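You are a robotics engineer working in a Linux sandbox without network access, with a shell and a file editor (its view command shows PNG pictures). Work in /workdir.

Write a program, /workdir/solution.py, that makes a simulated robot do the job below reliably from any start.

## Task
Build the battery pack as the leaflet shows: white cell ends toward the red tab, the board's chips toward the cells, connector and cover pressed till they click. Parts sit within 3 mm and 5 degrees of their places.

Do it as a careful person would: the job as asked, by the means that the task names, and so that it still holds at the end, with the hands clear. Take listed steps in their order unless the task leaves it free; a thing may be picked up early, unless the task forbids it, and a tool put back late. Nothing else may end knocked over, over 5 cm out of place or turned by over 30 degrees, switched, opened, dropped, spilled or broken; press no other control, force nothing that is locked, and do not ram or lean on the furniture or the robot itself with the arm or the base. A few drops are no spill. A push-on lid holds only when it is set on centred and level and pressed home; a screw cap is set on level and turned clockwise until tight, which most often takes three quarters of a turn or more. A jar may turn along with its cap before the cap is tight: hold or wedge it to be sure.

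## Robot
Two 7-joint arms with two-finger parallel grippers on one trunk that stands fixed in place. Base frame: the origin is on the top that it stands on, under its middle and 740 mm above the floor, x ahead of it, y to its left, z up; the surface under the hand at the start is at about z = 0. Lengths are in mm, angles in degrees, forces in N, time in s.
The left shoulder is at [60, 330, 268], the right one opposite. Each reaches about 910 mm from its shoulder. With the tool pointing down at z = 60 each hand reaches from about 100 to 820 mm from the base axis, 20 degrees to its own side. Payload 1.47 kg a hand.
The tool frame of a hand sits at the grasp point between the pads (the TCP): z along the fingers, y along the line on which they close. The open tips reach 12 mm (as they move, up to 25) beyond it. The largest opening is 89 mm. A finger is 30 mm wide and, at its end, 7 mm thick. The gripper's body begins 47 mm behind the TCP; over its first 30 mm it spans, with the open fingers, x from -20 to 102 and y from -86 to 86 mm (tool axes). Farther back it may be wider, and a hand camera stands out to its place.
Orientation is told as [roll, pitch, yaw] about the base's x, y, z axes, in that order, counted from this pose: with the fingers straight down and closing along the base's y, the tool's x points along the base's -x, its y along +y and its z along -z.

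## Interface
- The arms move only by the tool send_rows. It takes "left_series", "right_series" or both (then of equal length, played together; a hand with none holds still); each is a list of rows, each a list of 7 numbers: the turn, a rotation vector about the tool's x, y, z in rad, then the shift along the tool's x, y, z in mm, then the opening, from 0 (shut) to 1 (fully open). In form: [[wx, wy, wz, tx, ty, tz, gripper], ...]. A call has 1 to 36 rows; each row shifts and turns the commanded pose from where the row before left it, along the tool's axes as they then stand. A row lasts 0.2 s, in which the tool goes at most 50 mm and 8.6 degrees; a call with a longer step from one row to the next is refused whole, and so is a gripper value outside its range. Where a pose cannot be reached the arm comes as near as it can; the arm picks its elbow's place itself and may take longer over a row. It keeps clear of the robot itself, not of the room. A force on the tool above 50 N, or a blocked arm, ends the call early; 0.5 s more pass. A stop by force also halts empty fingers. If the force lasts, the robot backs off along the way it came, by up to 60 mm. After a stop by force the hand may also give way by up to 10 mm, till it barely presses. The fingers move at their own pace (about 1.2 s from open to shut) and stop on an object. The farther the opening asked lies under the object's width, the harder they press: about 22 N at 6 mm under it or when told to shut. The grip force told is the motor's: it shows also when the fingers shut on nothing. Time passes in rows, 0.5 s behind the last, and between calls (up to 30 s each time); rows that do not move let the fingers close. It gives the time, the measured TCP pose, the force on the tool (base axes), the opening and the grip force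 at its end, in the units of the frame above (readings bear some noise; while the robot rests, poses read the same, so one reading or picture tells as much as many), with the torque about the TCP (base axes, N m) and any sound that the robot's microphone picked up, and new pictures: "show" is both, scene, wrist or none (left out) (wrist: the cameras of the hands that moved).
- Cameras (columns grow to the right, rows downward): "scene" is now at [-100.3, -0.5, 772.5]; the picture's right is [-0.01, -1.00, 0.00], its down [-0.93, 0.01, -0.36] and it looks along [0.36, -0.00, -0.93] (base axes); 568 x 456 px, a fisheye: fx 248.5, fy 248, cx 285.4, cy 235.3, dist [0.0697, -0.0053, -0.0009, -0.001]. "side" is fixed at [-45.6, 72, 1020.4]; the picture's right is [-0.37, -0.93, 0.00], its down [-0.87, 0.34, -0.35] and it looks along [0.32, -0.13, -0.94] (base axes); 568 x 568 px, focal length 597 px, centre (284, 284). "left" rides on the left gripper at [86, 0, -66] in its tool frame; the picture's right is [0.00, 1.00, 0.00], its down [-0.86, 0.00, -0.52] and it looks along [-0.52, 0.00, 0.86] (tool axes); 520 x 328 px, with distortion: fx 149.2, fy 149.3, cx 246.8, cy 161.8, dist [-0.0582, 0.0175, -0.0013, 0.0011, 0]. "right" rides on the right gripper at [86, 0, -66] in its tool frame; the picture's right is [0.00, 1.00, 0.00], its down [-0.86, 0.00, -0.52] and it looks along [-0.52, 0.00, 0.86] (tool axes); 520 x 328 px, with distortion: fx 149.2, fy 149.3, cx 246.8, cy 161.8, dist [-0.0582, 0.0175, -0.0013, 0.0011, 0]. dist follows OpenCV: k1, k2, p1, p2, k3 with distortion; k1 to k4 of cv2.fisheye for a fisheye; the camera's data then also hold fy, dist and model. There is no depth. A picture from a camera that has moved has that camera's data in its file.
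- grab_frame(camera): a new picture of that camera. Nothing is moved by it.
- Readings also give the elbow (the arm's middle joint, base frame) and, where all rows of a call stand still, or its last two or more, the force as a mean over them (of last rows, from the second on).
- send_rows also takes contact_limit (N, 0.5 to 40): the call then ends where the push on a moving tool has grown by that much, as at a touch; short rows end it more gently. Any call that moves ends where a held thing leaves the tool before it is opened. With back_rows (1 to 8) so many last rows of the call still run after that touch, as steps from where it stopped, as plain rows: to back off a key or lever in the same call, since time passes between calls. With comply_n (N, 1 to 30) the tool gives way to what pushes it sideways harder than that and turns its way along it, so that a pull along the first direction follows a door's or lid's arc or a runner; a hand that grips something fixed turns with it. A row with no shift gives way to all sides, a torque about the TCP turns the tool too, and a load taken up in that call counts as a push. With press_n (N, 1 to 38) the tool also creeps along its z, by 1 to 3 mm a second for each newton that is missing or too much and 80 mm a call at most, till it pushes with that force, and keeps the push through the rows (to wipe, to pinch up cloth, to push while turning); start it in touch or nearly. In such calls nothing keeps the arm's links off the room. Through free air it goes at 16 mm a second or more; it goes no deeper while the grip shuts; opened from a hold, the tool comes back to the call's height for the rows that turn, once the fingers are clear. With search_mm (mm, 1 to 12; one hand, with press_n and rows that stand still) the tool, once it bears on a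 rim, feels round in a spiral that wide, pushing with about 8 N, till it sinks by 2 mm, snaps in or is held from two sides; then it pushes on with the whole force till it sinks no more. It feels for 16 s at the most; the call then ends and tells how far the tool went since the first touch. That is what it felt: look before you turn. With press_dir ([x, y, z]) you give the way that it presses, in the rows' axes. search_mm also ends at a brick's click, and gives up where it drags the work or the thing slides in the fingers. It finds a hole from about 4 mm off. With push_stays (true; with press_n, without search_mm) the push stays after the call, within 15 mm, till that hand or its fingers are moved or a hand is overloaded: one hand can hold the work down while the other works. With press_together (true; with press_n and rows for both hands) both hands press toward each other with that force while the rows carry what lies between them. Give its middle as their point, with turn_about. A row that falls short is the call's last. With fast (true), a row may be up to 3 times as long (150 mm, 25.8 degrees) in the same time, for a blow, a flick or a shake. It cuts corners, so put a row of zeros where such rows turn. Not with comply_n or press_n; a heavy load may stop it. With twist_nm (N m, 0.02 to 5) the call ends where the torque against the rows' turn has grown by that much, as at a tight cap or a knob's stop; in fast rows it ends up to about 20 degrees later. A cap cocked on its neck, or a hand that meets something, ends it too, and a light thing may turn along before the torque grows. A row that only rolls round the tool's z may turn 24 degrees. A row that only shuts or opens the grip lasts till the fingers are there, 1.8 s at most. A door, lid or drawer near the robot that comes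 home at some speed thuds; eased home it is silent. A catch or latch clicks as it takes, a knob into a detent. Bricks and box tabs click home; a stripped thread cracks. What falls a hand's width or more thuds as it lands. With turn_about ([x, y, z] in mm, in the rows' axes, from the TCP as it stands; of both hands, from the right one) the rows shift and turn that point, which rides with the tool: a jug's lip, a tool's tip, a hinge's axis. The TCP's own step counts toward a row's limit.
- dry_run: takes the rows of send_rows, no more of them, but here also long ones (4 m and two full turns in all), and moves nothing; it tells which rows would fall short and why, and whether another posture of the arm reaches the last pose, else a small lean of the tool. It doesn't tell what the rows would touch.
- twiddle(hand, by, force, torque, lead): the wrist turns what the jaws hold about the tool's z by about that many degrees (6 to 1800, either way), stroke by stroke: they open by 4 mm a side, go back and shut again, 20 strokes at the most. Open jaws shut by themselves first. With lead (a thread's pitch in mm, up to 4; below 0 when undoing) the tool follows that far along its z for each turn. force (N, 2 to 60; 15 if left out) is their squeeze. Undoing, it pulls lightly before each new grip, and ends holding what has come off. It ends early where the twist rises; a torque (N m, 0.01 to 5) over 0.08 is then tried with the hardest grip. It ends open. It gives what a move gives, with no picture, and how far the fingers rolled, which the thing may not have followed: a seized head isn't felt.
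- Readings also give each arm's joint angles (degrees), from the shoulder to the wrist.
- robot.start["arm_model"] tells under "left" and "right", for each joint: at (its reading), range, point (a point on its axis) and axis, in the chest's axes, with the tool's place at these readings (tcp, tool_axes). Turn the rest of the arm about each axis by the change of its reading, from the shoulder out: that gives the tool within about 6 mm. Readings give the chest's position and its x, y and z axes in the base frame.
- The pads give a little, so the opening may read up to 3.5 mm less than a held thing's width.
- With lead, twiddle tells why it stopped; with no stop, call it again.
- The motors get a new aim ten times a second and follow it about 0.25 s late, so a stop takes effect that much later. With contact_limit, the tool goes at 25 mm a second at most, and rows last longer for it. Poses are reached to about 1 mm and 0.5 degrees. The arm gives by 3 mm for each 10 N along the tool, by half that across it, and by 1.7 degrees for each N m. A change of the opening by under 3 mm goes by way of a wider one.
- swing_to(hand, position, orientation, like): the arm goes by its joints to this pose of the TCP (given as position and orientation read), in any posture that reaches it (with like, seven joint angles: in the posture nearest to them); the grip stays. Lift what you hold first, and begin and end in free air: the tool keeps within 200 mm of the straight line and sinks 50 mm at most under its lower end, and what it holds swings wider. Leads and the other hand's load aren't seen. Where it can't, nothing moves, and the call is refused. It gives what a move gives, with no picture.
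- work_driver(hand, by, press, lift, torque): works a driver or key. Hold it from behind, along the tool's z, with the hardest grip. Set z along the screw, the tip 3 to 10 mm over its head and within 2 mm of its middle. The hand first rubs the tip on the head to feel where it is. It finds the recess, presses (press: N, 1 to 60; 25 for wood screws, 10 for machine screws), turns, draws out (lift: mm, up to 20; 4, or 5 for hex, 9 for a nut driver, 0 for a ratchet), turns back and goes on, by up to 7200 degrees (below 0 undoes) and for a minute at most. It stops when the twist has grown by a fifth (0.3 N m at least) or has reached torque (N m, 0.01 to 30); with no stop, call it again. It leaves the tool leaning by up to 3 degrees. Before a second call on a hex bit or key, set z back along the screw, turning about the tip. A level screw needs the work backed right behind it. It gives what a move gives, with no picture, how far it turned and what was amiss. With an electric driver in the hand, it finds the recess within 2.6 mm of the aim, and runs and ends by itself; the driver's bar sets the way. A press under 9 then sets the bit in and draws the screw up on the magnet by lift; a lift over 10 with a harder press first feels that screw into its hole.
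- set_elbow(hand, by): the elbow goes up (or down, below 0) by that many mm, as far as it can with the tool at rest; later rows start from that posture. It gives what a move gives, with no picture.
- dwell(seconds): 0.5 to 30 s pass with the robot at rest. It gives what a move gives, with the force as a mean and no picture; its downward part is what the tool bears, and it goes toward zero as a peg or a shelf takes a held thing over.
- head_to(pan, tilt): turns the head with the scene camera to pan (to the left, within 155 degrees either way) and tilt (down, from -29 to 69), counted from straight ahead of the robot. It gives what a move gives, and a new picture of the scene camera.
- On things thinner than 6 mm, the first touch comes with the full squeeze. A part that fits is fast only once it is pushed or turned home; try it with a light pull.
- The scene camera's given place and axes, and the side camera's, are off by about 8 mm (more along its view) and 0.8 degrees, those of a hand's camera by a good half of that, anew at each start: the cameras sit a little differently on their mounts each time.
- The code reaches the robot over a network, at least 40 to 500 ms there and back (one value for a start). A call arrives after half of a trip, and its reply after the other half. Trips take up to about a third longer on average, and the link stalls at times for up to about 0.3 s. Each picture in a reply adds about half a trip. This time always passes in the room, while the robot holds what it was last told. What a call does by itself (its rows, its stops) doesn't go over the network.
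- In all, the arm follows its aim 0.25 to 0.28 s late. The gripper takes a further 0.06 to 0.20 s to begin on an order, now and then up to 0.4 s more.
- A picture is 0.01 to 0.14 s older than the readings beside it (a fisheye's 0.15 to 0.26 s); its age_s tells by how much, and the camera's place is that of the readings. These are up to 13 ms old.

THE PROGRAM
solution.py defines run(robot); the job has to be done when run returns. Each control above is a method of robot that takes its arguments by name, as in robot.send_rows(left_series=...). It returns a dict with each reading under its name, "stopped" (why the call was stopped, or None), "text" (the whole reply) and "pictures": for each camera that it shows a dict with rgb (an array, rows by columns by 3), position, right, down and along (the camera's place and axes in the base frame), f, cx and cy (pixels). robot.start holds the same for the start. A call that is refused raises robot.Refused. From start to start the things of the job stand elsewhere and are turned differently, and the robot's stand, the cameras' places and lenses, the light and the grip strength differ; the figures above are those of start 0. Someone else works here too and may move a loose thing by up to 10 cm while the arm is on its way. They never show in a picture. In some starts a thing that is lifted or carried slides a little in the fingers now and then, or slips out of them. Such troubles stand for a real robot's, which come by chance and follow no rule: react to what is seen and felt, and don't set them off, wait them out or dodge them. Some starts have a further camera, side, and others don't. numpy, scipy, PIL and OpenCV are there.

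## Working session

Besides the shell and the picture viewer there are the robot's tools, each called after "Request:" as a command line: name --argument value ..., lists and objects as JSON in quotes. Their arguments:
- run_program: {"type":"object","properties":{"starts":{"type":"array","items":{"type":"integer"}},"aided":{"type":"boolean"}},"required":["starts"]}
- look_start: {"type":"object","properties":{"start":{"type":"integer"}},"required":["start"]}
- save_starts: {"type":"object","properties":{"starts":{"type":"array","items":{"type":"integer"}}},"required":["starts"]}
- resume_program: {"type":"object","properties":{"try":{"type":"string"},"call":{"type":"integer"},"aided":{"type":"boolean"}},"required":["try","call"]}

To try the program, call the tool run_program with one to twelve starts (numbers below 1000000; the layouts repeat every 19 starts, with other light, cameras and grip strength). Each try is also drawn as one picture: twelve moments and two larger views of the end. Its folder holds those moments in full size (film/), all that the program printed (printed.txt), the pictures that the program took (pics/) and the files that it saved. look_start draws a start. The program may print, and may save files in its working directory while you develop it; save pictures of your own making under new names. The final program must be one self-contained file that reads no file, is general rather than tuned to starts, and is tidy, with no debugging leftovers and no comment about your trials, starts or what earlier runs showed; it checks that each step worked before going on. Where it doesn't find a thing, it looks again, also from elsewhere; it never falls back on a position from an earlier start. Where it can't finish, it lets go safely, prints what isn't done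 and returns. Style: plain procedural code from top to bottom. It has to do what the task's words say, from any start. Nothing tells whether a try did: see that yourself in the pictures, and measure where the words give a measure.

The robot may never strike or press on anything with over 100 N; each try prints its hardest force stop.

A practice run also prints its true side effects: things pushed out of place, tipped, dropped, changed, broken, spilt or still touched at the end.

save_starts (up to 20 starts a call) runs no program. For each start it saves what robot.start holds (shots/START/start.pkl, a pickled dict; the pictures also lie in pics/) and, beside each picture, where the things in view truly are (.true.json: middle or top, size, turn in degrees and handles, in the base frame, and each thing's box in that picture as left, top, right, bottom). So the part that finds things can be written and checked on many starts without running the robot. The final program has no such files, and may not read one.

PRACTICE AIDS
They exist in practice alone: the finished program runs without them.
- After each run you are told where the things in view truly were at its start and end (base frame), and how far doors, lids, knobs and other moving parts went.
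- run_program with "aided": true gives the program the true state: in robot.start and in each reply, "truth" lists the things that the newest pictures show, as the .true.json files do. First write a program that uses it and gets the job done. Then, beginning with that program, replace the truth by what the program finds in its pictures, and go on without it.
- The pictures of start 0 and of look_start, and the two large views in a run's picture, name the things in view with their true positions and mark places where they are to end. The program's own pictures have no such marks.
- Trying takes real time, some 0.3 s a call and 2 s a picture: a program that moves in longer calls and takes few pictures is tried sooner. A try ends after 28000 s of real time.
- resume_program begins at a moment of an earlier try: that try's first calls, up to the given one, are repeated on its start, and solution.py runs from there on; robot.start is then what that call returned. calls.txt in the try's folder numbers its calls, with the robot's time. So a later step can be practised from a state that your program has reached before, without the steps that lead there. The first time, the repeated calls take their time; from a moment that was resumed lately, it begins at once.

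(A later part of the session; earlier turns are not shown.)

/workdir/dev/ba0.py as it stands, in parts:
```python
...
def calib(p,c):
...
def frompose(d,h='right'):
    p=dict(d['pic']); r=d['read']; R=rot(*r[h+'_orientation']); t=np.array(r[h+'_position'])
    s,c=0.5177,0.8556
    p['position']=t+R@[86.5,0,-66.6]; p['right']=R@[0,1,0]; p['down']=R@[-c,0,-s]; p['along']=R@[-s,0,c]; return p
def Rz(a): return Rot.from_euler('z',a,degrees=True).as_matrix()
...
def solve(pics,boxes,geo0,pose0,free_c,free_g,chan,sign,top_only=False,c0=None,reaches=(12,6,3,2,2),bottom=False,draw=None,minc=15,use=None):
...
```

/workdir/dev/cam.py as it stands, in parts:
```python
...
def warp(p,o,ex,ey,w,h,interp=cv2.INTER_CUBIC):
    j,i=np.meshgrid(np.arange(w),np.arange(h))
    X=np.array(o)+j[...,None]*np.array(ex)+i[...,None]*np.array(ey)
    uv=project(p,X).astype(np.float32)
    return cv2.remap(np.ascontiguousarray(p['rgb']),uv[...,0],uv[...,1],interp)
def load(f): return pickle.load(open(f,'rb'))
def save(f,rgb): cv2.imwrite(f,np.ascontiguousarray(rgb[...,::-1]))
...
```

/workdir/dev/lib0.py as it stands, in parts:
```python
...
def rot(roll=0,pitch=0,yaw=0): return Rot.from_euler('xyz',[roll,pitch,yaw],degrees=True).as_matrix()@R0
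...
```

```bash
cd /workdir/dev; export OMP_NUM_THREADS=1 OPENBLAS_NUM_THREADS=1; cat > t1.py <<'E'
from ba0 import *
import glob
for f in sorted(glob.glob('../runs/006_start9/[ABNM]*.pkl'),key=lambda s:s[-5]+s[-6] if s[-6] in 'AB' else 'z'+s):
    d=load(f); p=d['pic']; r=d['read']; h='right'
    R=rot(*r[h+'_orientation']); t=np.array(r[h+'_position'])
    print(f[-7:],t,r[h+'_orientation'],p['position']-t-R@[86.5,0,-66.6], 100*R.T@p['along'], 100*R.T@p['right'])
D=[load(f'../runs/006_start9/B{k}.pkl') for k in range(9)]+[load(f'../runs/006_start9/M{k}.pkl') for k in range(3)]+[load(f'../runs/006_start9/N{k}.pkl') for k in (0,2,4)]
g0=[235,51.6,12,39.3,82,47,7.3]
ch=lambda i:i[...,2]-i[...,0]
for name,pics in (('cam',[d['pic'] for d in D]),('tcp',[frompose(d) for d in D])):
    print(name)
    a=solve(pics,shell,g0,[324.3,42.9,-90.4],[0,1,2,3,4,5],[0,1,3,4,5,6],ch,1,use=[0,1],c0=[-5.7,.9,.6,.8,0,.4,0,0,0,0,0],reaches=(3,2,2,2),draw='../tmp/a.png' if name=='cam' else None)
    a=solve(pics,shell,a[2],a[0],[0,1,2,3,4,5,10],[0,1,2,3,4,5,6],ch,1,c0=a[1],reaches=(2,2,2),use=[0,1])
    a=solve(pics,shell,a[2],a[0],list(range(11)),[0,1,2,3,4,5,6],ch,1,c0=a[1],reaches=(2,2,2),use=[0,1])
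E
time python3 t1.py 2>&1 | grep -v Warn
```

```text
/A0.pkl [324.2  -7.2 110.2] [0.0, 0.0, -89.9] [-0.25  0.1  -0.2 ] [-51.69   0.01  85.6 ] [ -0.05 100.    -0.06]
/B0.pkl [324.3  -7.2 110.1] [0.0, 0.0, -89.9] [-0.35  0.1  -0.1 ] [-51.69   0.01  85.6 ] [ -0.05 100.    -0.05]
/A1.pkl [324.3 -57.3  44.8] [0.0, 0.0, -89.9] [-0.25  0.3   0.  ] [-51.68   0.03  85.62] [ -0.09 100.    -0.08]
/B1.pkl [324.3 -57.3  44.8] [0.0, 0.0, -89.9] [-0.25  0.3   0.  ] [-51.69   0.02  85.61] [ -0.1  100.    -0.08]
/A2.pkl [288.9   7.4  60.2] [0.1, 0.0, -134.8] [-0.27  0.44  0.1 ] [-51.69  -0.05  85.6 ] [ -0.07 100.     0.01]
/B2.pkl [288.9   7.4  60.2] [0.1, 0.0, -134.8] [-0.27  0.44  0.1 ] [-51.69  -0.05  85.6 ] [ -0.07 100.     0.01]
/A3.pkl [274.1  42.6  49.9] [0.2, -0.1, -179.9] [-0.22  0.72  0.15] [-51.72  -0.02  85.59] [ -0.03 100.     0.01]
/B3.pkl [274.1  42.6  49.9] [0.2, -0.1, -179.9] [-0.22  0.72  0.15] [-51.72  -0.02  85.58] [ -0.03 100.    -0.  ]
/A4.pkl [274.1  42.7 109.7] [0.0, 0.1, -179.9] [-0.28  0.35  0.15] [-51.77  -0.06  85.56] [ -0.01 100.     0.06]
/B4.pkl [274.   42.6 109.6] [0.0, 0.1, -179.9] [-0.18  0.45  0.15] [-51.77  -0.05  85.56] [ -0.01 100.     0.06]
/A5.pkl [289.4  78.7  60.4] [0.3, 0.1, 135.2] [-0.44  0.42 -0.05] [-51.71  -0.17  85.6 ] [ -0.14 100.     0.12]
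/B5.pkl [289.4  78.8  60.4] [0.3, 0.1, 135.2] [-0.44  0.32 -0.05] [-51.7   -0.16  85.6 ] [ -0.12 100.     0.12]
/A6.pkl [324.6 132.6  59.9] [0.0, 0.3, 90.2] [-0.5   0.45  0.15] [-51.8   -0.06  85.54] [ -0.09 100.     0.03]
/B6.pkl [324.6 132.6  59.9] [0.0, 0.2, 90.2] [-0.5   0.67  0.3 ] [-51.66  -0.06  85.63] [ -0.1  100.     0.03]
/A7.pkl [359.9   8.2  59.9] [0.0, 0.1, -45.1] [-0.22  0.41 -0.05] [-51.7    0.03  85.59] [ -0.11 100.    -0.1 ]
/B7.pkl [359.9   8.2  60. ] [0.0, 0.1, -45.1] [-0.22  0.41 -0.15] [-51.7    0.03  85.59] [ -0.11 100.    -0.11]
/A8.pkl [374.   43.   49.9] [0.1, -0.1, 0.0] [-0.58  0.42  0.05] [-51.76   0.05  85.56] [  0.02 100.    -0.05]
/B8.pkl [374.   43.   49.8] [0.1, -0.1, 0.0] [-0.58  0.42  0.15] [-51.76   0.05  85.57] [  0.02 100.    -0.05]
/M0.pkl [411.3 -18.1  41.5] [0.0, -19.8, -0.5] [0.24 0.39 0.24] [-51.73  -0.    85.57] [ -0.04 100.    -0.02]
/M1.pkl [447.3 -18.1  41.1] [0.0, -19.8, -0.5] [-0.16  0.49  0.04] [-51.73  -0.05  85.58] [ -0.05 100.     0.03]
/M2.pkl [411.7  78.1  41.4] [0.0, -19.8, -0.5] [-0.06  0.59  0.14] [-51.72  -0.04  85.6 ] [ -0.08 100.     0.01]
/N0.pkl [324.1  61.5  30.7] [0.1, -24.8, -90.4] [-0.23  0.44  0.22] [-51.66  -0.05  85.62] [ -0.06 100.     0.02]
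/N1.pkl [324.1 -11.4  30.4] [0.1, -24.8, -90.4] [-0.23  0.24  0.22] [-51.69  -0.07  85.6 ] [ -0.04 100.     0.06]
/N2.pkl [322.8 -83.2  31.3] [0.1, -24.8, -90.4] [-0.23  0.24  0.02] [-51.66  -0.05  85.62] [ -0.06 100.     0.03]
/N3.pkl [ 323.3 -103.4   31. ] [0.1, -24.8, -90.4] [-0.43  0.34  0.32] [-51.69  -0.06  85.61] [ -0.07 100.     0.03]
/N4.pkl [ 322.7 -155.1   30.4] [0.1, -24.8, -90.4] [-0.33  0.04  0.22] [-51.69  -0.07  85.62] [ -0.02 100.     0.06]
cam
pose [324.3   42.84 -90.33] c [-5.9   0.74  0.97  0.88 -0.17  0.47  0.    0.    0.    0.    0.  ] geo [235.4   51.73  12.    39.49  80.87  46.78   7.84]
  mad [0.17 0.1  0.12 0.17 0.2  0.17 0.06 0.09 0.19 0.13 0.7  0.14 0.11 0.13 0.66] all 0.146 1377
pose [324.27  42.83 -90.33] c [-5.93  1.22  0.61  0.83 -0.17  0.47  0.    0.    0.    0.    0.02] geo [235.06  51.6   12.69  39.45  80.91  46.83   8.31]
  mad [0.16 0.1  0.12 0.19 0.18 0.16 0.05 0.15 0.16 0.1  0.78 0.12 0.1  0.13 0.68] all 0.134 1377
pose [324.31  42.82 -90.35] c [-6.02  1.7   0.63  1.05 -0.05  0.44 -0.33 -0.54  0.95 -0.08  0.  ] geo [234.47  51.47  13.22  39.48  80.83  46.66   8.77]
  mad [0.14 0.1  0.09 0.14 0.14 0.09 0.13 0.16 0.17 0.12 0.15 0.12 0.09 0.11 0.95] all 0.125 1389
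tcp
pose [324.55  42.1  -90.43] c [-5.99  0.95  1.44  0.71 -0.17  0.34  0.    0.    0.    0.    0.  ] geo [234.34  51.44  12.    39.01  80.69  46.93   7.31]
  mad [0.17 0.13 0.11 0.15 0.14 0.15 0.14 0.07 0.21 0.32 0.12 0.17 0.13 0.2  0.31] all 0.157 1376
pose [324.56  42.1  -90.43] c [-5.88  0.54  1.6   0.81 -0.13  0.35  0.    0.    0.    0.    0.17] geo [234.26  51.23  11.59  39.06  80.55  46.81   6.99]
  mad [0.16 0.13 0.1  0.17 0.13 0.14 0.16 0.08 0.18 0.29 0.12 0.17 0.13 0.19 0.31] all 0.151 1382
pose [324.62  42.28 -90.44] c [-6.02  0.57  1.99  0.6   0.08  0.35 -0.45 -0.85 -0.46  0.08  0.06] geo [234.21  51.43  11.52  39.26  80.68  46.81   7.08]
  mad [0.14 0.14 0.13 0.11 0.13 0.11 0.14 0.09 0.14 0.2  0.1  0.16 0.09 0.16 0.38] all 0.132 1366
real	0m36.839s
user	0m36.094s
sys	0m0.416s
```

```bash
cd /workdir; ls; ls dev runs; cat dev/lib0.py; cat dev/cam.py; cat dev/ba0.py
```

```text
dev
pics
runs
shots
solution.py
start0
tmp
dev:
ba0.py
cam.py
ex1.py
lib0.py
t1.py

runs:
002_start9
003_start9
004_start9
005_start9
006_start9
import math, pickle, json
import numpy as np, cv2
from scipy.spatial.transform import Rotation as Rot
R0=np.diag([-1.,1.,-1.])
def rot(roll=0,pitch=0,yaw=0): return Rot.from_euler('xyz',[roll,pitch,yaw],degrees=True).as_matrix()@R0
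S={}
def init(robot):
    S['r']=robot; S['last']=robot.start; S['n']=0
    for h in ('left','right'):
        S[h]=[np.array(robot.start[h+'_position'],float),rot(*robot.start[h+'_orientation']),1.0]
def pose(h):
    r=S['last']; return np.array(r[h+'_position'],float),rot(*r[h+'_orientation'])
def rows_to(p0,Ra,p1,Rb,g,step=45,astep=8):
    w=Rot.from_matrix(Ra.T@Rb).as_rotvec()
    n=max(1,math.ceil(np.linalg.norm(p1-p0)/step),math.ceil(np.degrees(np.linalg.norm(w))/astep))
    rows=[];R=Ra
    for i in range(n):
        rows.append([*map(float,w/n),*map(float,R.T@(p1-p0)/n),g]); R=R@Rot.from_rotvec(w/n).as_matrix()
    return rows
def go(h,p,R=None,g=None,step=45,astep=8,**kw):
    p0,Ra,g0=S[h]
    p=np.array(p,float); R=Ra if R is None else R; g=g0 if g is None else g
    rows=rows_to(p0,Ra,p,R,g,step,astep)
    for i in range(0,len(rows),36):
        r=S['r'].send_rows(**{h+'_series':rows[i:i+36]},**kw); S['last']=r
    S[h]=[p,R,g]
    q,Q=pose(h)
    print(h,'->',np.round(p,1),'err',np.round(q-p,1),np.round(np.degrees(Rot.from_matrix(Q@R.T).as_rotvec()),1),'F',r[h+'_wrist_force'],'w',r[h+'_width'],r['stopped'],'t',r['t'],r[h+'_joint angles'])
    if r['stopped']: S[h]=[q,Q,g]; print(r['text'])
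    return r
def snap(cam,name):
    r=S['r'].grab_frame(camera=cam)
    pic=r['pictures'][cam]
    pickle.dump({'pic':pic,'truth':r.get('truth'),'read':{k:v for k,v in S['last'].items() if k!='pictures'}},open(name+'.pkl','wb'))
    return r
def rod(a,t):
    x,y,z=a; K=np.array([[0,-z,y],[z,0,-x],[-y,x,0]]); return np.eye(3)+math.sin(t)*K+(1-math.cos(t))*K@K
def fk(m,q):
    R=np.eye(3); t=np.array([0,0,268.]); P=[];A=[]
    for p,a,q0,qi in zip(np.array(m['point']),np.array(m['axis']),m['at'],q):
        P.append(R@p+t); A.append(R@a)
        E=rod(a/np.linalg.norm(a),math.radians(qi-q0)); t=t+R@(p-E@p); R=R@E
    return R@m['tcp']+t, R@np.array(m['tool_axes']).T, np.array(P), np.array(A)
def ik(m,p,R,q3=0):
    s=np.sign(m['axis'][0][2]); sh=m['point'][0]
    az=math.degrees(math.atan2(p[1]-sh[1],p[0]-sh[0])); yaw=math.degrees(math.atan2(-R[1,0],-R[0,0]))
    q=np.array([s*az,0,q3,135,0,45,(s*(az-yaw))%360-180.])
    for i in range(40):
        t,Q,P,A=fk(m,q); e=np.r_[p-t,200*Rot.from_matrix(R@Q.T).as_rotvec()]
        if np.linalg.norm(e)<0.3: break
        J=np.vstack([np.cross(A,t-P).T,200*A.T]); J[:,2]=0
        d=np.degrees(J.T@np.linalg.solve(J@J.T+100*np.eye(6),e)); q+=d*min(1,25/abs(d).max())
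    q[6]=(q[6]+180)%360-180
    return q,np.linalg.norm(e)
def rpy(R): return [float(v) for v in Rot.from_matrix(R@R0).as_euler('xyz',degrees=True)]
def swing(h,p,R,q3=0):
    q,e=ik(S['r'].start['arm_model'][h],np.array(p,float),R,q3); t0=S['last']['t']; q0=np.array(S['last'][h+'_joint angles'])
    try: r=S['r'].swing_to(hand=h,position=[float(v) for v in p],orientation=rpy(R),like=[float(v) for v in q])
    except S['r'].Refused as ex: print('REFUSED',h,p,np.round(q),ex); return None
    S['last']=r; S[h][:2]=[np.array(p,float),R]; a,Q=pose(h)
    print('swing',h,np.round(p,1),'err',np.round(a-p,1),np.round(np.degrees(Rot.from_matrix(Q@R.T).as_rotvec()),1),'dt %.1f'%(r['t']-t0),'dq %.0f'%abs(q-q0).max(),np.round(q),'got',np.round(r[h+'_joint angles']-q,1),r['stopped'])
    return r
def shot(h,name,n=1):
    r=S['r'].send_rows(**{h+'_series':[[0,0,0,0,0,0,S[h][2]]]*n},show='wrist'); S['last']=r
    pickle.dump({'pic':r['pictures'][h],'truth':r.get('truth'),'read':{k:v for k,v in r.items() if k!='pictures'}},open(name+'.pkl','wb'))
    return r
import numpy as np, cv2, pickle, json
def Kof(p): return np.array([[p['f'],0,p['cx']],[0,p.get('fy',p['f']),p['cy']],[0,0,1.]])
def axes(p): return np.array([p['right'],p['down'],p['along']],float)
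def project(p,X):
    X=np.asarray(X,float); sh=X.shape[:-1]
    c=(X.reshape(-1,3)-np.array(p['position']))@axes(p).T
    z=np.maximum(c[:,2],1e-6); x=c[:,0]/z; y=c[:,1]/z
    m=p.get('model')
    if m=='fisheye':
        r=np.hypot(c[:,0],c[:,1])+1e-12; th=np.arctan2(r,c[:,2]); k=p['dist']; t2=th*th
        d=th*(1+t2*(k[0]+t2*(k[1]+t2*(k[2]+t2*k[3])))); x=c[:,0]/r*d; y=c[:,1]/r*d
    elif m=='radial':
        k1,k2,p1,p2,k3=p['dist']; r2=x*x+y*y; f=1+r2*(k1+r2*(k2+r2*k3))
        x,y=x*f+2*p1*x*y+p2*(r2+2*x*x),y*f+p1*(r2+2*y*y)+2*p2*x*y
    return np.stack([p['f']*x+p['cx'],p.get('fy',p['f'])*y+p['cy']],-1).reshape(*sh,2)
def rays(p,uv):
    uv=np.asarray(uv,float).reshape(-1,1,2); m=p.get('model')
    if m=='fisheye': n=cv2.fisheye.undistortPoints(uv,Kof(p),np.array(p['dist'],float))
    else: n=cv2.undistortPointsIter(uv,Kof(p),np.array(p.get('dist',[0,0,0,0,0]),float),None,None,(3,30,1e-9))
    n=n.reshape(-1,2); return np.c_[n,np.ones(len(n))]@axes(p)
def onz(p,uv,z):
    d=rays(p,uv); o=np.array(p['position']); return o+d*((z-o[2])/d[:,2:3])
def warp(p,o,ex,ey,w,h,interp=cv2.INTER_CUBIC):
    j,i=np.meshgrid(np.arange(w),np.arange(h))
    X=np.array(o)+j[...,None]*np.array(ex)+i[...,None]*np.array(ey)
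    uv=project(p,X).astype(np.float32)
    return cv2.remap(np.ascontiguousarray(p['rgb']),uv[...,0],uv[...,1],interp)
def load(f): return pickle.load(open(f,'rb'))
def save(f,rgb): cv2.imwrite(f,np.ascontiguousarray(rgb[...,::-1]))
def loadpng(f):
    p=json.load(open(f[:-4]+'.json')); p['rgb']=cv2.imread(f)[...,::-1].copy(); return p
from cam import *
from lib0 import rot, Rot
from scipy.optimize import least_squares
from scipy.ndimage import map_coordinates
import itertools
np.set_printoptions(linewidth=200,precision=2,suppress=True)
def calib(p,c):
    q=dict(p); A=axes(p)
    u,_,vt=np.linalg.svd(A); A=u@vt
    q['position']=p['position']+A.T@c[:3]
    A=Rot.from_rotvec(np.radians(c[3:6])).as_matrix()@A
    q['right'],q['down'],q['along']=A
    q['f']=p['f']+c[6]; q['fy']=p['fy']+c[6]; q['cx']=p['cx']+c[7]; q['cy']=p['cy']+c[8]
    d=np.array(p['dist'],float); d[0]+=c[9]/100; q['dist']=d
    return q
def frompose(d,h='right'):
    p=dict(d['pic']); r=d['read']; R=rot(*r[h+'_orientation']); t=np.array(r[h+'_position'])
    s,c=0.5177,0.8556
    p['position']=t+R@[86.5,0,-66.6]; p['right']=R@[0,1,0]; p['down']=R@[-c,0,-s]; p['along']=R@[-s,0,c]; return p
def Rz(a): return Rot.from_euler('z',a,degrees=True).as_matrix()
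def outline(lo,hi,eye,step=2,top_only=False):
    """unit-box coords of silhouette points, tangent, outward dir"""
    U=[];T=[];O=[]
    lo=np.array(lo,float);hi=np.array(hi,float)
    for a in range(3):
        b,c=[i for i in range(3) if i!=a]
        for sb,sc in itertools.product((0,1),(0,1)):
            fb=eye[b]>hi[b] if sb else eye[b]<lo[b]
            fc=eye[c]>hi[c] if sc else eye[c]<lo[c]
            if top_only:
                if not(c==2 and sc==1): continue
            elif fb==fc: continue
            n=int((hi[a]-lo[a]-3)/step)
            if n<1: continue
            u=np.zeros((n,3)); u[:,a]=(1.5+(np.arange(n)+.5)*(hi[a]-lo[a]-3)/n)/(hi[a]-lo[a]); u[:,b]=sb;u[:,c]=sc
            t=np.zeros((n,3)); t[:,a]=1
            o=np.zeros((n,3)); 
            if top_only: o[:,b]=2*sb-1
            elif fb: o[:,b]=2*sb-1
            else: o[:,c]=2*sc-1
            U.append(u);T.append(t);O.append(o)
    return np.vstack(U),np.vstack(T),np.vstack(O)
def hits(eye,P,lo,hi):
    d=P-eye; d=np.where(abs(d)<1e-9,1e-9,d)
    a=(np.array(lo)-eye)/d; b=(np.array(hi)-eye)/d
    return np.minimum(a,b).max(1)<np.maximum(a,b).min(1)
def search(img,uv,n,reach,sign):
    s=np.arange(-reach-2,reach+2.01,0.25)
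    X=uv[:,None]+s[None,:,None]*n[:,None]
    pr=map_coordinates(img,[X[...,1],X[...,0]],order=3,mode='nearest')
    g=sign*(pr[:,6:]-pr[:,:-6]); s=s[3:-3]
    k=np.argmax(g[:,1:-1],1)+1; i=np.arange(len(uv))
    a,b,c=g[i,k-1],g[i,k],g[i,k+1]
    off=s[k]+0.25*np.clip(0.5*(a-c)/np.minimum(a-2*b+c,-1e-6),-1,1)
    return off,b
def fingermask(uv):
    return (uv[:,1]>178)&((abs(uv[:,0]-254)>45)|(uv[:,1]>260))
def solve(pics,boxes,geo0,pose0,free_c,free_g,chan,sign,top_only=False,c0=None,reaches=(12,6,3,2,2),bottom=False,draw=None,minc=15,use=None):
    c=np.zeros(11) if c0 is None else np.array(c0,float); geo=np.array(geo0,float); pose=np.array(pose0,float)
    for it,reach in enumerate(reaches):
        obs=[]
        for p in pics:
            q=calib(p,c); R=Rz(pose[2]); t=np.array([pose[0],pose[1],0]); eye=R.T@(q['position']-t)
            img=chan(p['rgb'].astype(float)); B=boxes(geo); o=[]
            for bi,(lo,hi) in enumerate(B):
                if use is not None and bi not in use: continue
                U,T,O=outline(lo,hi,eye,top_only=top_only); P=np.array(lo)+U*(np.array(hi)-lo)
                ok=np.ones(len(P),bool)
                for bj,(l2,h2) in enumerate(B):
                    if bj!=bi: ok&=~hits(eye,P,np.array(l2)-2,np.array(h2)+[2,2,1])
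                if not bottom: ok&=U[:,2]>0
                uv=project(q,P@R.T+t); tt=project(q,(P+T*.1)@R.T+t)-uv; n=np.c_[tt[:,1],-tt[:,0]]; n/=np.linalg.norm(n,axis=1)[:,None]+1e-12
                n*=np.sign(np.sum(n*(project(q,(P+O*.1)@R.T+t)-uv),1))[:,None]
                cc=(P@R.T+t-q['position'])@axes(q).T
                ok&=(uv[:,0]>5)&(uv[:,0]<515)&(uv[:,1]>4)&~fingermask(uv)&(cc[:,2]>0.45*np.linalg.norm(cc,axis=1))
                U,uv,n=U[ok],uv[ok],n[ok]
                if not len(U): continue
                off,s=search(img,uv,n,reach,sign); ok=s>minc
                o.append((bi,U[ok],(uv+n*off[:,None])[ok],n[ok]))
            obs.append(o)
        fg=free_g if it>=2 else []; fc=free_c if it>=2 else [i for i in free_c if i<3]
        def unpack(x):
            c2=c.copy();g2=geo.copy(); c2[fc]=x[3:3+len(fc)]; g2[fg]=x[3+len(fc):]; return x[:3],c2,g2
        def res(x,split=False):
            ps,c2,g2=unpack(x); B=boxes(g2); R=Rz(ps[2]); t=np.array([ps[0],ps[1],0]); out=[]
            for p,o in zip(pics,obs):
                q=calib(p,c2)
                out.append(np.concatenate([[]]+[np.sum((project(q,(np.array(B[bi][0])+U*(np.array(B[bi][1])-B[bi][0]))@R.T+t)-uv)*n,1)+c2[10] for bi,U,uv,n in o]))
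            return out if split else np.concatenate(out)
        r=least_squares(res,np.r_[pose,c[fc],geo[fg]],loss='cauchy',f_scale=max(0.25,reach/8))
        pose,c,geo=unpack(r.x); rs=res(r.x,True)
    print('pose',pose,'c',c,'geo',geo); print('  mad',np.array([np.median(abs(v)) for v in rs]),'all %.3f'%np.median(abs(np.concatenate(rs))),len(np.concatenate(rs)))
    if draw:
        ims=[]
        for p,o,r in zip(pics,obs,rs):
            im=cv2.resize(np.ascontiguousarray(p['rgb']),None,fx=1.6,fy=1.6)
            if o:
              uv=np.vstack([a[2] for a in o]); n=np.vstack([a[3] for a in o])
              for a,b,e in zip(uv,n,r): cv2.line(im,tuple(((a+.5)*1.6).astype(int)),tuple(((a+.5-b*e*20)*1.6).astype(int)),(255,255,0) if e<0 else (255,0,0),1)
            ims.append(im[:400])
        if len(ims)%2: ims.append(ims[0]*0)
        save(draw,np.vstack([np.hstack(ims[k:k+2]) for k in range(0,len(ims),2)]))
    return pose,c,geo
def shell(g):
    L,W,H,u0,u1,v1,h=g
    return [([-L/2,-W/2,0],[L/2,W/2,H]),([u0,W/2,0],[u1,v1,h]),([L/2,-16,0],[L/2+18,16,2])]
if __name__=='__main__':
    D=[load(f'../runs/003_start9/S{k}.pkl') for k in range(9)]
    g0=[234,51,12,45,88,48,8]
    for name,pics in (('cam',[d['pic'] for d in D]),('tcp',[frompose(d) for d in D])):
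        print(name)
        a=solve(pics,shell,g0,[325,43,-90.5],[0,1,2,3,4,5],[0,1,3,4,5,6],lambda i:i[...,2],1,use=[0,1],draw='../tmp/a.png' if name=='cam' else None)
        a=solve(pics,shell,a[2],a[0],[0,1,2,3,4,5,10],[0,1,3,4,5,6],lambda i:i[...,2],1,c0=a[1],reaches=(2,2,2,2),use=[0,1])
        a=solve(pics,shell,a[2],a[0],list(range(11)),[0,1,3,4,5,6],lambda i:i[...,2],1,c0=a[1],reaches=(2,2,2,2),use=[0,1])
```

```bash
cd /workdir; cat dev/t1.py; cat dev/ex1.py; ls runs/006_start9 runs/005_start9 runs/003_start9; ls start0/pics
```

```text
from ba0 import *
import glob
for f in sorted(glob.glob('../runs/006_start9/[ABNM]*.pkl'),key=lambda s:s[-5]+s[-6] if s[-6] in 'AB' else 'z'+s):
    d=load(f); p=d['pic']; r=d['read']; h='right'
    R=rot(*r[h+'_orientation']); t=np.array(r[h+'_position'])
    print(f[-7:],t,r[h+'_orientation'],p['position']-t-R@[86.5,0,-66.6], 100*R.T@p['along'], 100*R.T@p['right'])
D=[load(f'../runs/006_start9/B{k}.pkl') for k in range(9)]+[load(f'../runs/006_start9/M{k}.pkl') for k in range(3)]+[load(f'../runs/006_start9/N{k}.pkl') for k in (0,2,4)]
g0=[235,51.6,12,39.3,82,47,7.3]
ch=lambda i:i[...,2]-i[...,0]
for name,pics in (('cam',[d['pic'] for d in D]),('tcp',[frompose(d) for d in D])):
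    print(name)
    a=solve(pics,shell,g0,[324.3,42.9,-90.4],[0,1,2,3,4,5],[0,1,3,4,5,6],ch,1,use=[0,1],c0=[-5.7,.9,.6,.8,0,.4,0,0,0,0,0],reaches=(3,2,2,2),draw='../tmp/a.png' if name=='cam' else None)
    a=solve(pics,shell,a[2],a[0],[0,1,2,3,4,5,10],[0,1,2,3,4,5,6],ch,1,c0=a[1],reaches=(2,2,2),use=[0,1])
    a=solve(pics,shell,a[2],a[0],list(range(11)),[0,1,2,3,4,5,6],ch,1,c0=a[1],reaches=(2,2,2),use=[0,1])
import re
def Rz(a): return Rot.from_euler('z',a,degrees=True).as_matrix()
def run(robot):
    init(robot)
    swing('left',[330,450,300],rot(0,0,150))
    swing('right',[330,-200,250],rot(0,0,-90))
    C=np.array([324.3,42.9,0]); U=Rz(-90.4)
    k=0
    for yaw,off,z in ((-90,0,110),(-90,50,45),(-135,0,60),(-180,0,50),(-180,0,110),(-225,0,60),(-270,-40,60),(-45,0,60),(0,0,50)):
        R=rot(0,0,yaw); p=C+U@[off,0,z]-R@[50,0,0]
        swing('right',p,R); shot('right',f'A{k}'); shot('right',f'B{k}',3); k+=1
    # near views along the shell
    swing('right',[324,40,100],rot(0,0,-90))
    R=Rz(-90.4)@rot(0,-25,0)
    k=0
    for u in (-125,-52,20,40,92):
        cam=C+U@[u,0,0]; p=cam-R@[86,0,-66]; p[2]=31
        if k==0: go('right',p+[0,0,40],R)
        go('right',p,R); shot('right',f'N{k}',2); k+=1
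    go('right',p+[0,0,60],R)
    R=Rz(-0.4)@rot(0,-20,0); k=0
    for u,v in ((60,-15),(60,20),(-36,-15)):
        cam=C+U@[u,v,0]; p=cam-R@[86,0,-66]; p[2]=42
        if k==0: swing('right',p+[0,0,60],R)
        go('right',p,R); shot('right',f'M{k}',2); k+=1
    go('right',p+[0,0,60],R)
    swing('right',[250,-60,120],rot(0,0,-90))
    shot('right','T0'); snap('side','T1')
    def probe(h,p,R,g):
        t=robot.dry_run(**{h+'_series':rows_to(*S[h][:2],np.array(p,float),R,g,1000,1000)})['text']
        print(h,p,g,t[:300])
    for yaw in (-180,-135,-90,-45,0):
        swing('right',[250,-30,35],rot(0,0,yaw))
        for g in (0.3,1):
            print('yaw',yaw); probe('right',[0,0,35],rot(0,0,yaw),g)
    go('right',[250,-30,150])
runs/003_start9:
C0.pkl
C1.pkl
C2.pkl
H0.pkl
H1.pkl
H2.pkl
H3.pkl
H4.pkl
L0.pkl
L1.pkl
L2.pkl
L3.pkl
L4.pkl
L5.pkl
L6.pkl
L7.pkl
L8.pkl
L9.pkl
S0.pkl
S1.pkl
S2.pkl
S3.pkl
S4.pkl
S5.pkl
S6.pkl
S7.pkl
S8.pkl
calls.txt
film
film.png
pics
printed.txt
solution.py

runs/005_start9:
C0.pkl
C1.pkl
C2.pkl
G0.pkl
G100.pkl
G15.pkl
G30.pkl
G50.pkl
G75.pkl
H0.pkl
H1.pkl
H2.pkl
H3.pkl
H4.pkl
H5.pkl
H6.pkl
V0.pkl
V1.pkl
calls.txt
film
film.png
pics
printed.txt
solution.py

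runs/006_start9:
A0.pkl
A1.pkl
A2.pkl
A3.pkl
A4.pkl
A5.pkl
A6.pkl
A7.pkl
A8.pkl
B0.pkl
B1.pkl
B2.pkl
B3.pkl
B4.pkl
B5.pkl
B6.pkl
B7.pkl
B8.pkl
M0.pkl
M1.pkl
M2.pkl
N0.pkl
N1.pkl
N2.pkl
N3.pkl
N4.pkl
T0.pkl
T1.pkl
calls.txt
film
film.png
pics
printed.txt
solution.py
000_left.json
000_left.png
000_right.json
000_right.png
000_scene.json
000_scene.png
000_side.json
000_side.png
```

```bash
cd /workdir/dev; export OMP_NUM_THREADS=1; cat > t2.py <<'E'
from cam import *
ims=[load(f'../runs/006_start9/{n}.pkl')['pic']['rgb'] for n in ('N0','N1','N2','N3','N4','M0','M1','M2')]
ims=[cv2.resize(i,None,fx=1.7,fy=1.7,interpolation=cv2.INTER_CUBIC)[:440] for i in ims]
save('../tmp/a.png',np.vstack([np.hstack(ims[k:k+2]) for k in range(0,8,2)]))
E
python3 t2.py
```

```text
(no output)
```

View /workdir/tmp/a.png

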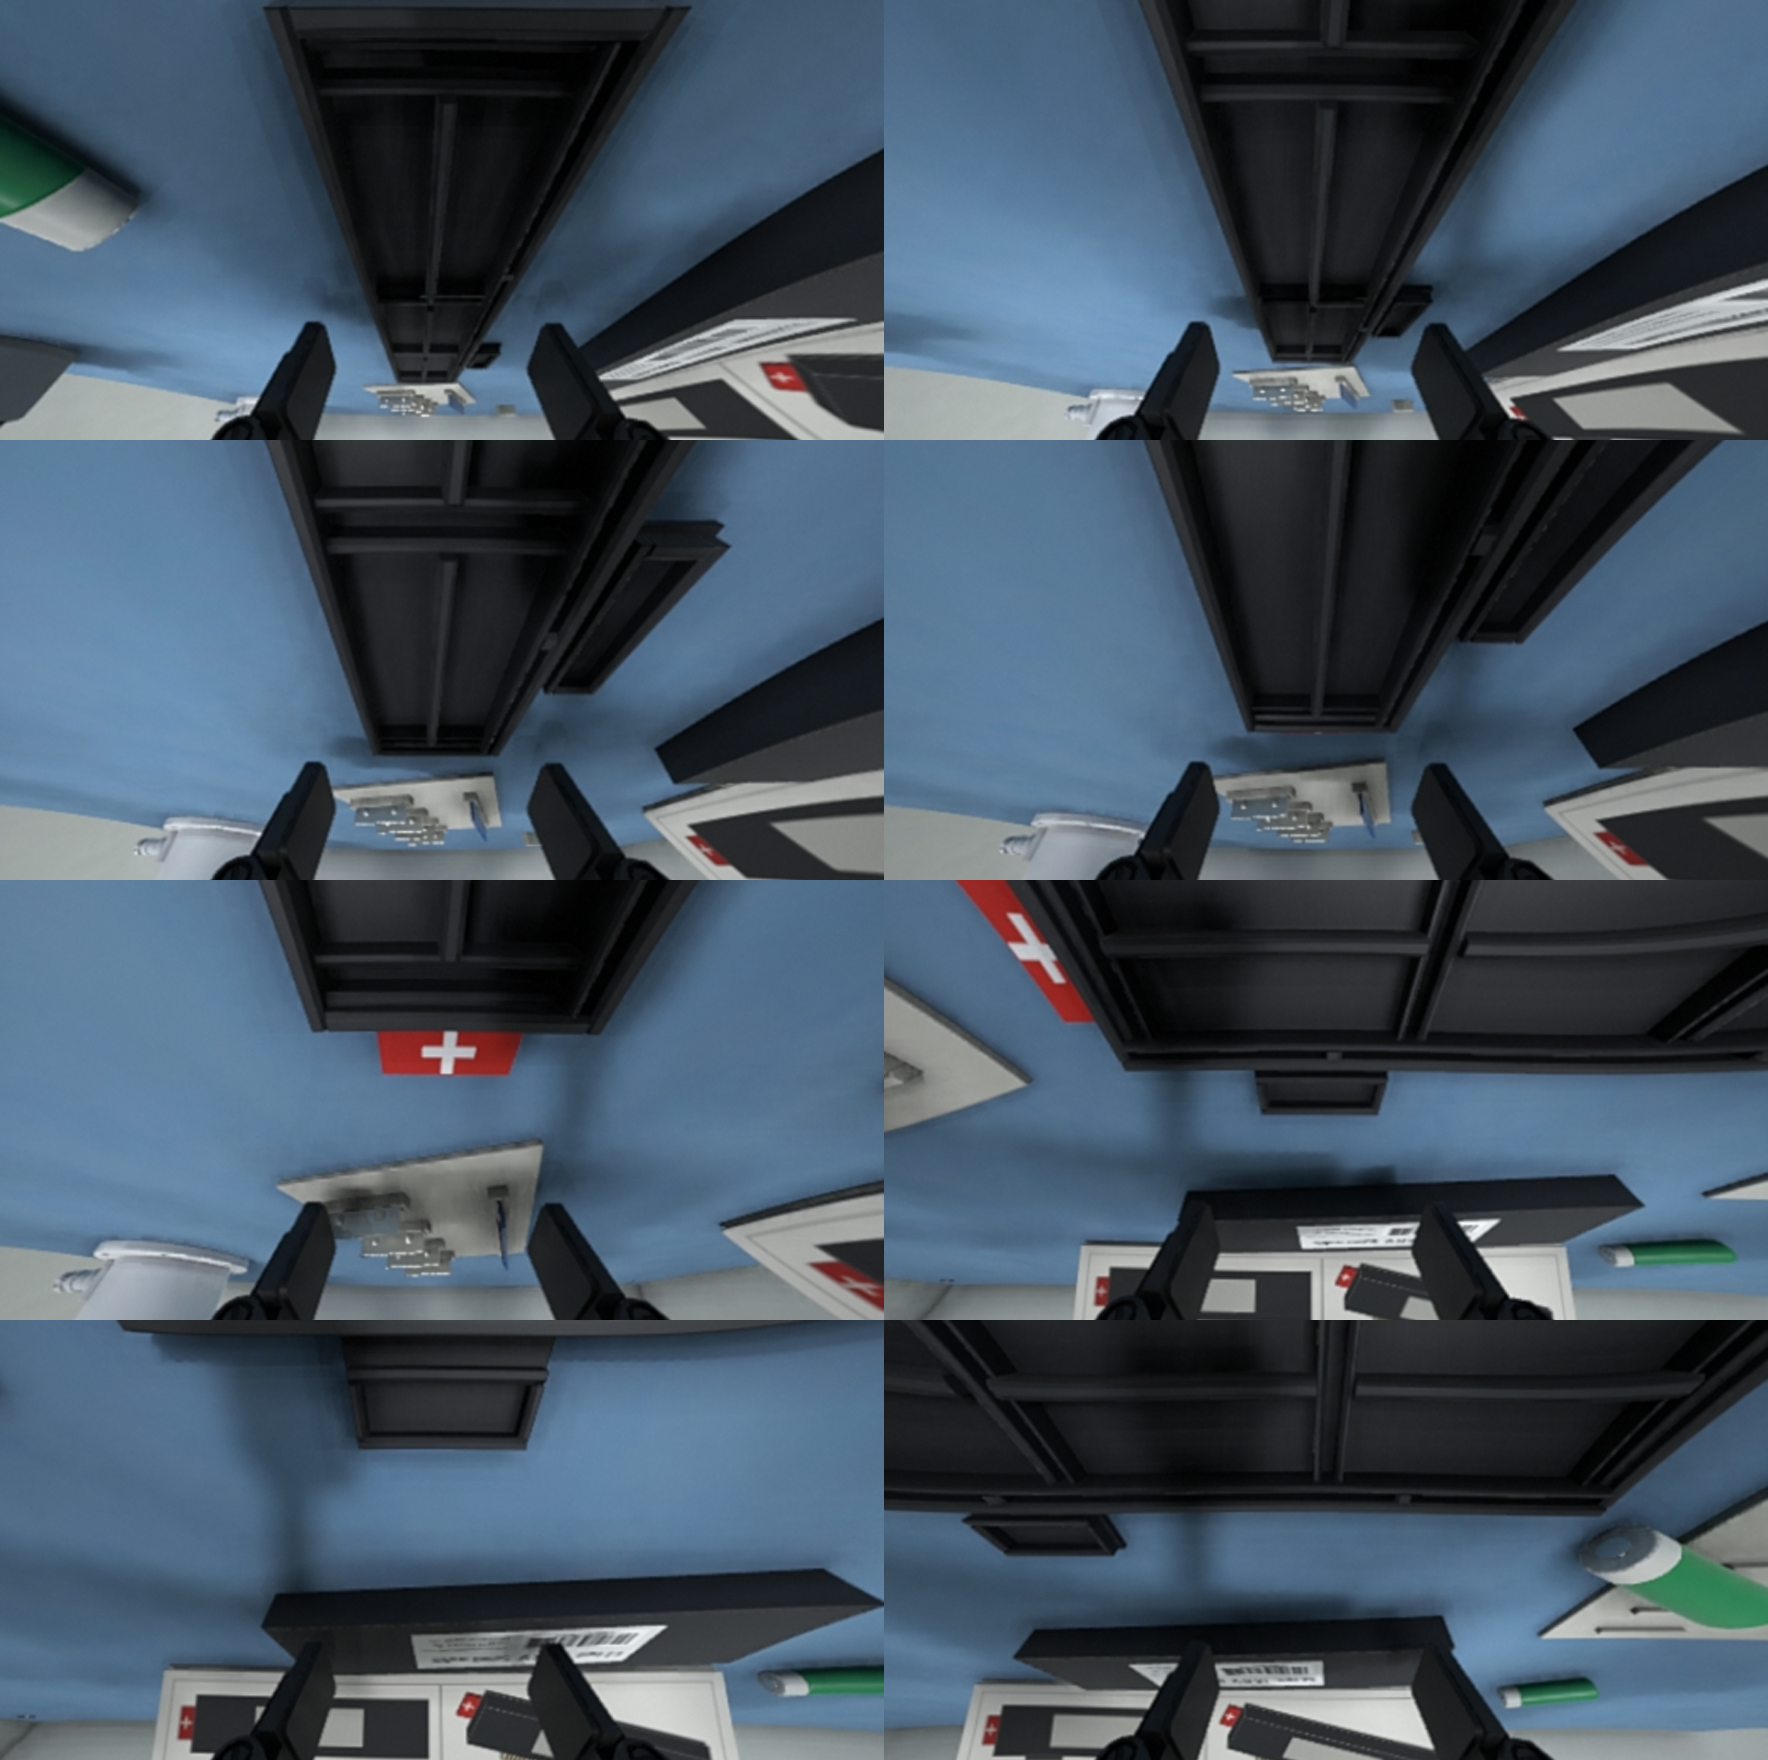

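View /workdir/start0/pics/000_scene.png

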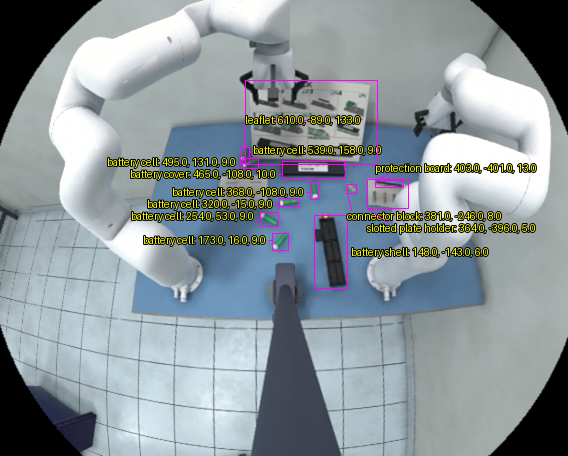

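View /workdir/start0/pics/000_side.png

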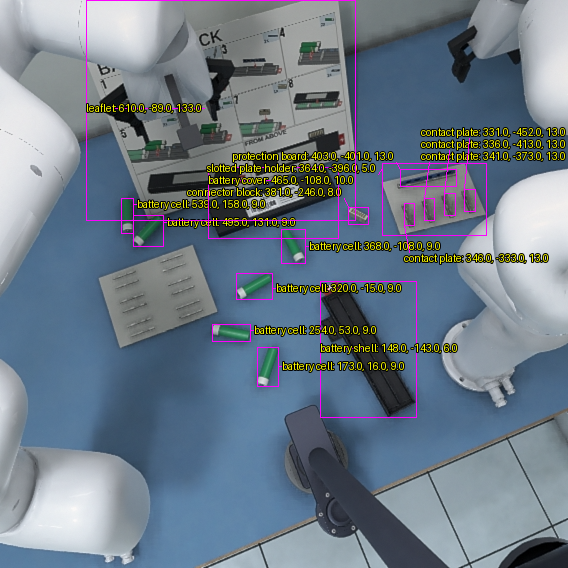

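```bash
cd /workdir/dev; export OMP_NUM_THREADS=1; cat > t3.py <<'E'
from ba0 import *
D={n:load(f'../runs/006_start9/{n}.pkl') for n in [f'B{k}' for k in range(9)]+[f'M{k}' for k in range(3)]+[f'N{k}' for k in range(5)]}
g0=[235,51.6,12,39.3,82,47,7.3]
ch=lambda i:i[...,2]-i[...,0]
pics=[frompose(D[n]) for n in D]
a=solve(pics,shell,g0,[324.3,42.9,-90.4],[0,1,2,3,4,5],[0,1,3,4,5,6],ch,1,use=[0,1],c0=[-5.7,.9,.6,.8,0,.4,0,0,0,0,0],reaches=(3,2,2,2))
pose,c,geo=a
R=Rz(pose[2]); t=np.array([pose[0],pose[1],0])
L={}
for n,p in zip(D,pics):
    q=calib(p,c); q['position']=R.T@(q['position']-t)
    for k in ('right','down','along'): q[k]=R.T@q[k]
    L[n]=q; print(n,q['position'])
pickle.dump(L,open('../tmp/local.pkl','wb'))
E
python3 t3.py
cat > t4.py <<'E'
from cam import *
L=load('../tmp/local.pkl')
def strip(n,u0,u1,v0,v1,z,s=10,gain=3):
    p=L[n]; im=warp(p,[u0,v1,z],[1/s,0,0],[0,-1/s,0],int((u1-u0)*s),int((v1-v0)*s))
    im=np.clip(im.astype(float)*gain,0,255).astype(np.uint8)
    for u in range(int(np.ceil(u0/5))*5,int(u1),5): 
        x=int((u-u0)*s); cv2.line(im,(x,0),(x,8),(255,255,0)); 
        if u%10==0: cv2.putText(im,str(u),(x-10,20),0,.4,(255,255,0))
    for v in range(int(np.ceil(v0/5))*5,int(v1),5): 
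        y=int((v1-v)*s); cv2.line(im,(0,y),(8,y),(255,255,0)); cv2.putText(im,str(v),(10,y+4),0,.4,(255,255,0))
    cv2.putText(im,n,(40,im.shape[0]-8),0,.6,(255,0,0)); return im
if __name__=='__main__':
    z=9
    save('../tmp/a.png',np.vstack([np.hstack([strip('N0',-125,-75,-30,30,z),strip('N1',-60,-10,-30,30,z),strip('N4',75,125,-30,30,z)]),np.hstack([strip('N2',15,65,-30,30,z),strip('M0',15,65,-30,30,z),strip('M2',-60,-10,-30,30,z)])]))
E
python3 t4.py
```

```text
pose [324.54  42.25 -90.36] c [-5.92  0.86  1.41  0.76 -0.17  0.42  0.    0.    0.    0.    0.  ] geo [234.33  51.45  12.    39.33  80.69  46.78   7.58]
  mad [0.18 0.14 0.08 0.22 0.16 0.17 0.13 0.1  0.21 0.5  0.14 0.16 0.12 0.18 0.17 0.19 0.19] all 0.166 1552
B0 [-35.54  -6.53 175.93]
B1 [ 14.56  -6.22 110.63]
B2 [-29.87  19.81 126.02]
B3 [ -6.87  34.66 115.56]
B4 [ -6.64  34.33 175.58]
B5 [ 18.66  29.65 126.35]
B6 [ -5.6    6.24 126.03]
B7 [-21.74 -28.92 125.98]
B8 [  5.51 -35.66 115.47]
M0 [ 65.47 -15.19  74.64]
M1 [65.25 20.81 74.24]
M2 [-30.73 -15.39  74.54]
N0 [-124.06   -6.52   54.78]
N1 [-51.16  -6.07  54.48]
N2 [20.65 -6.91 55.38]
N3 [40.85 -6.29 55.08]
N4 [92.55 -6.56 54.48]
```

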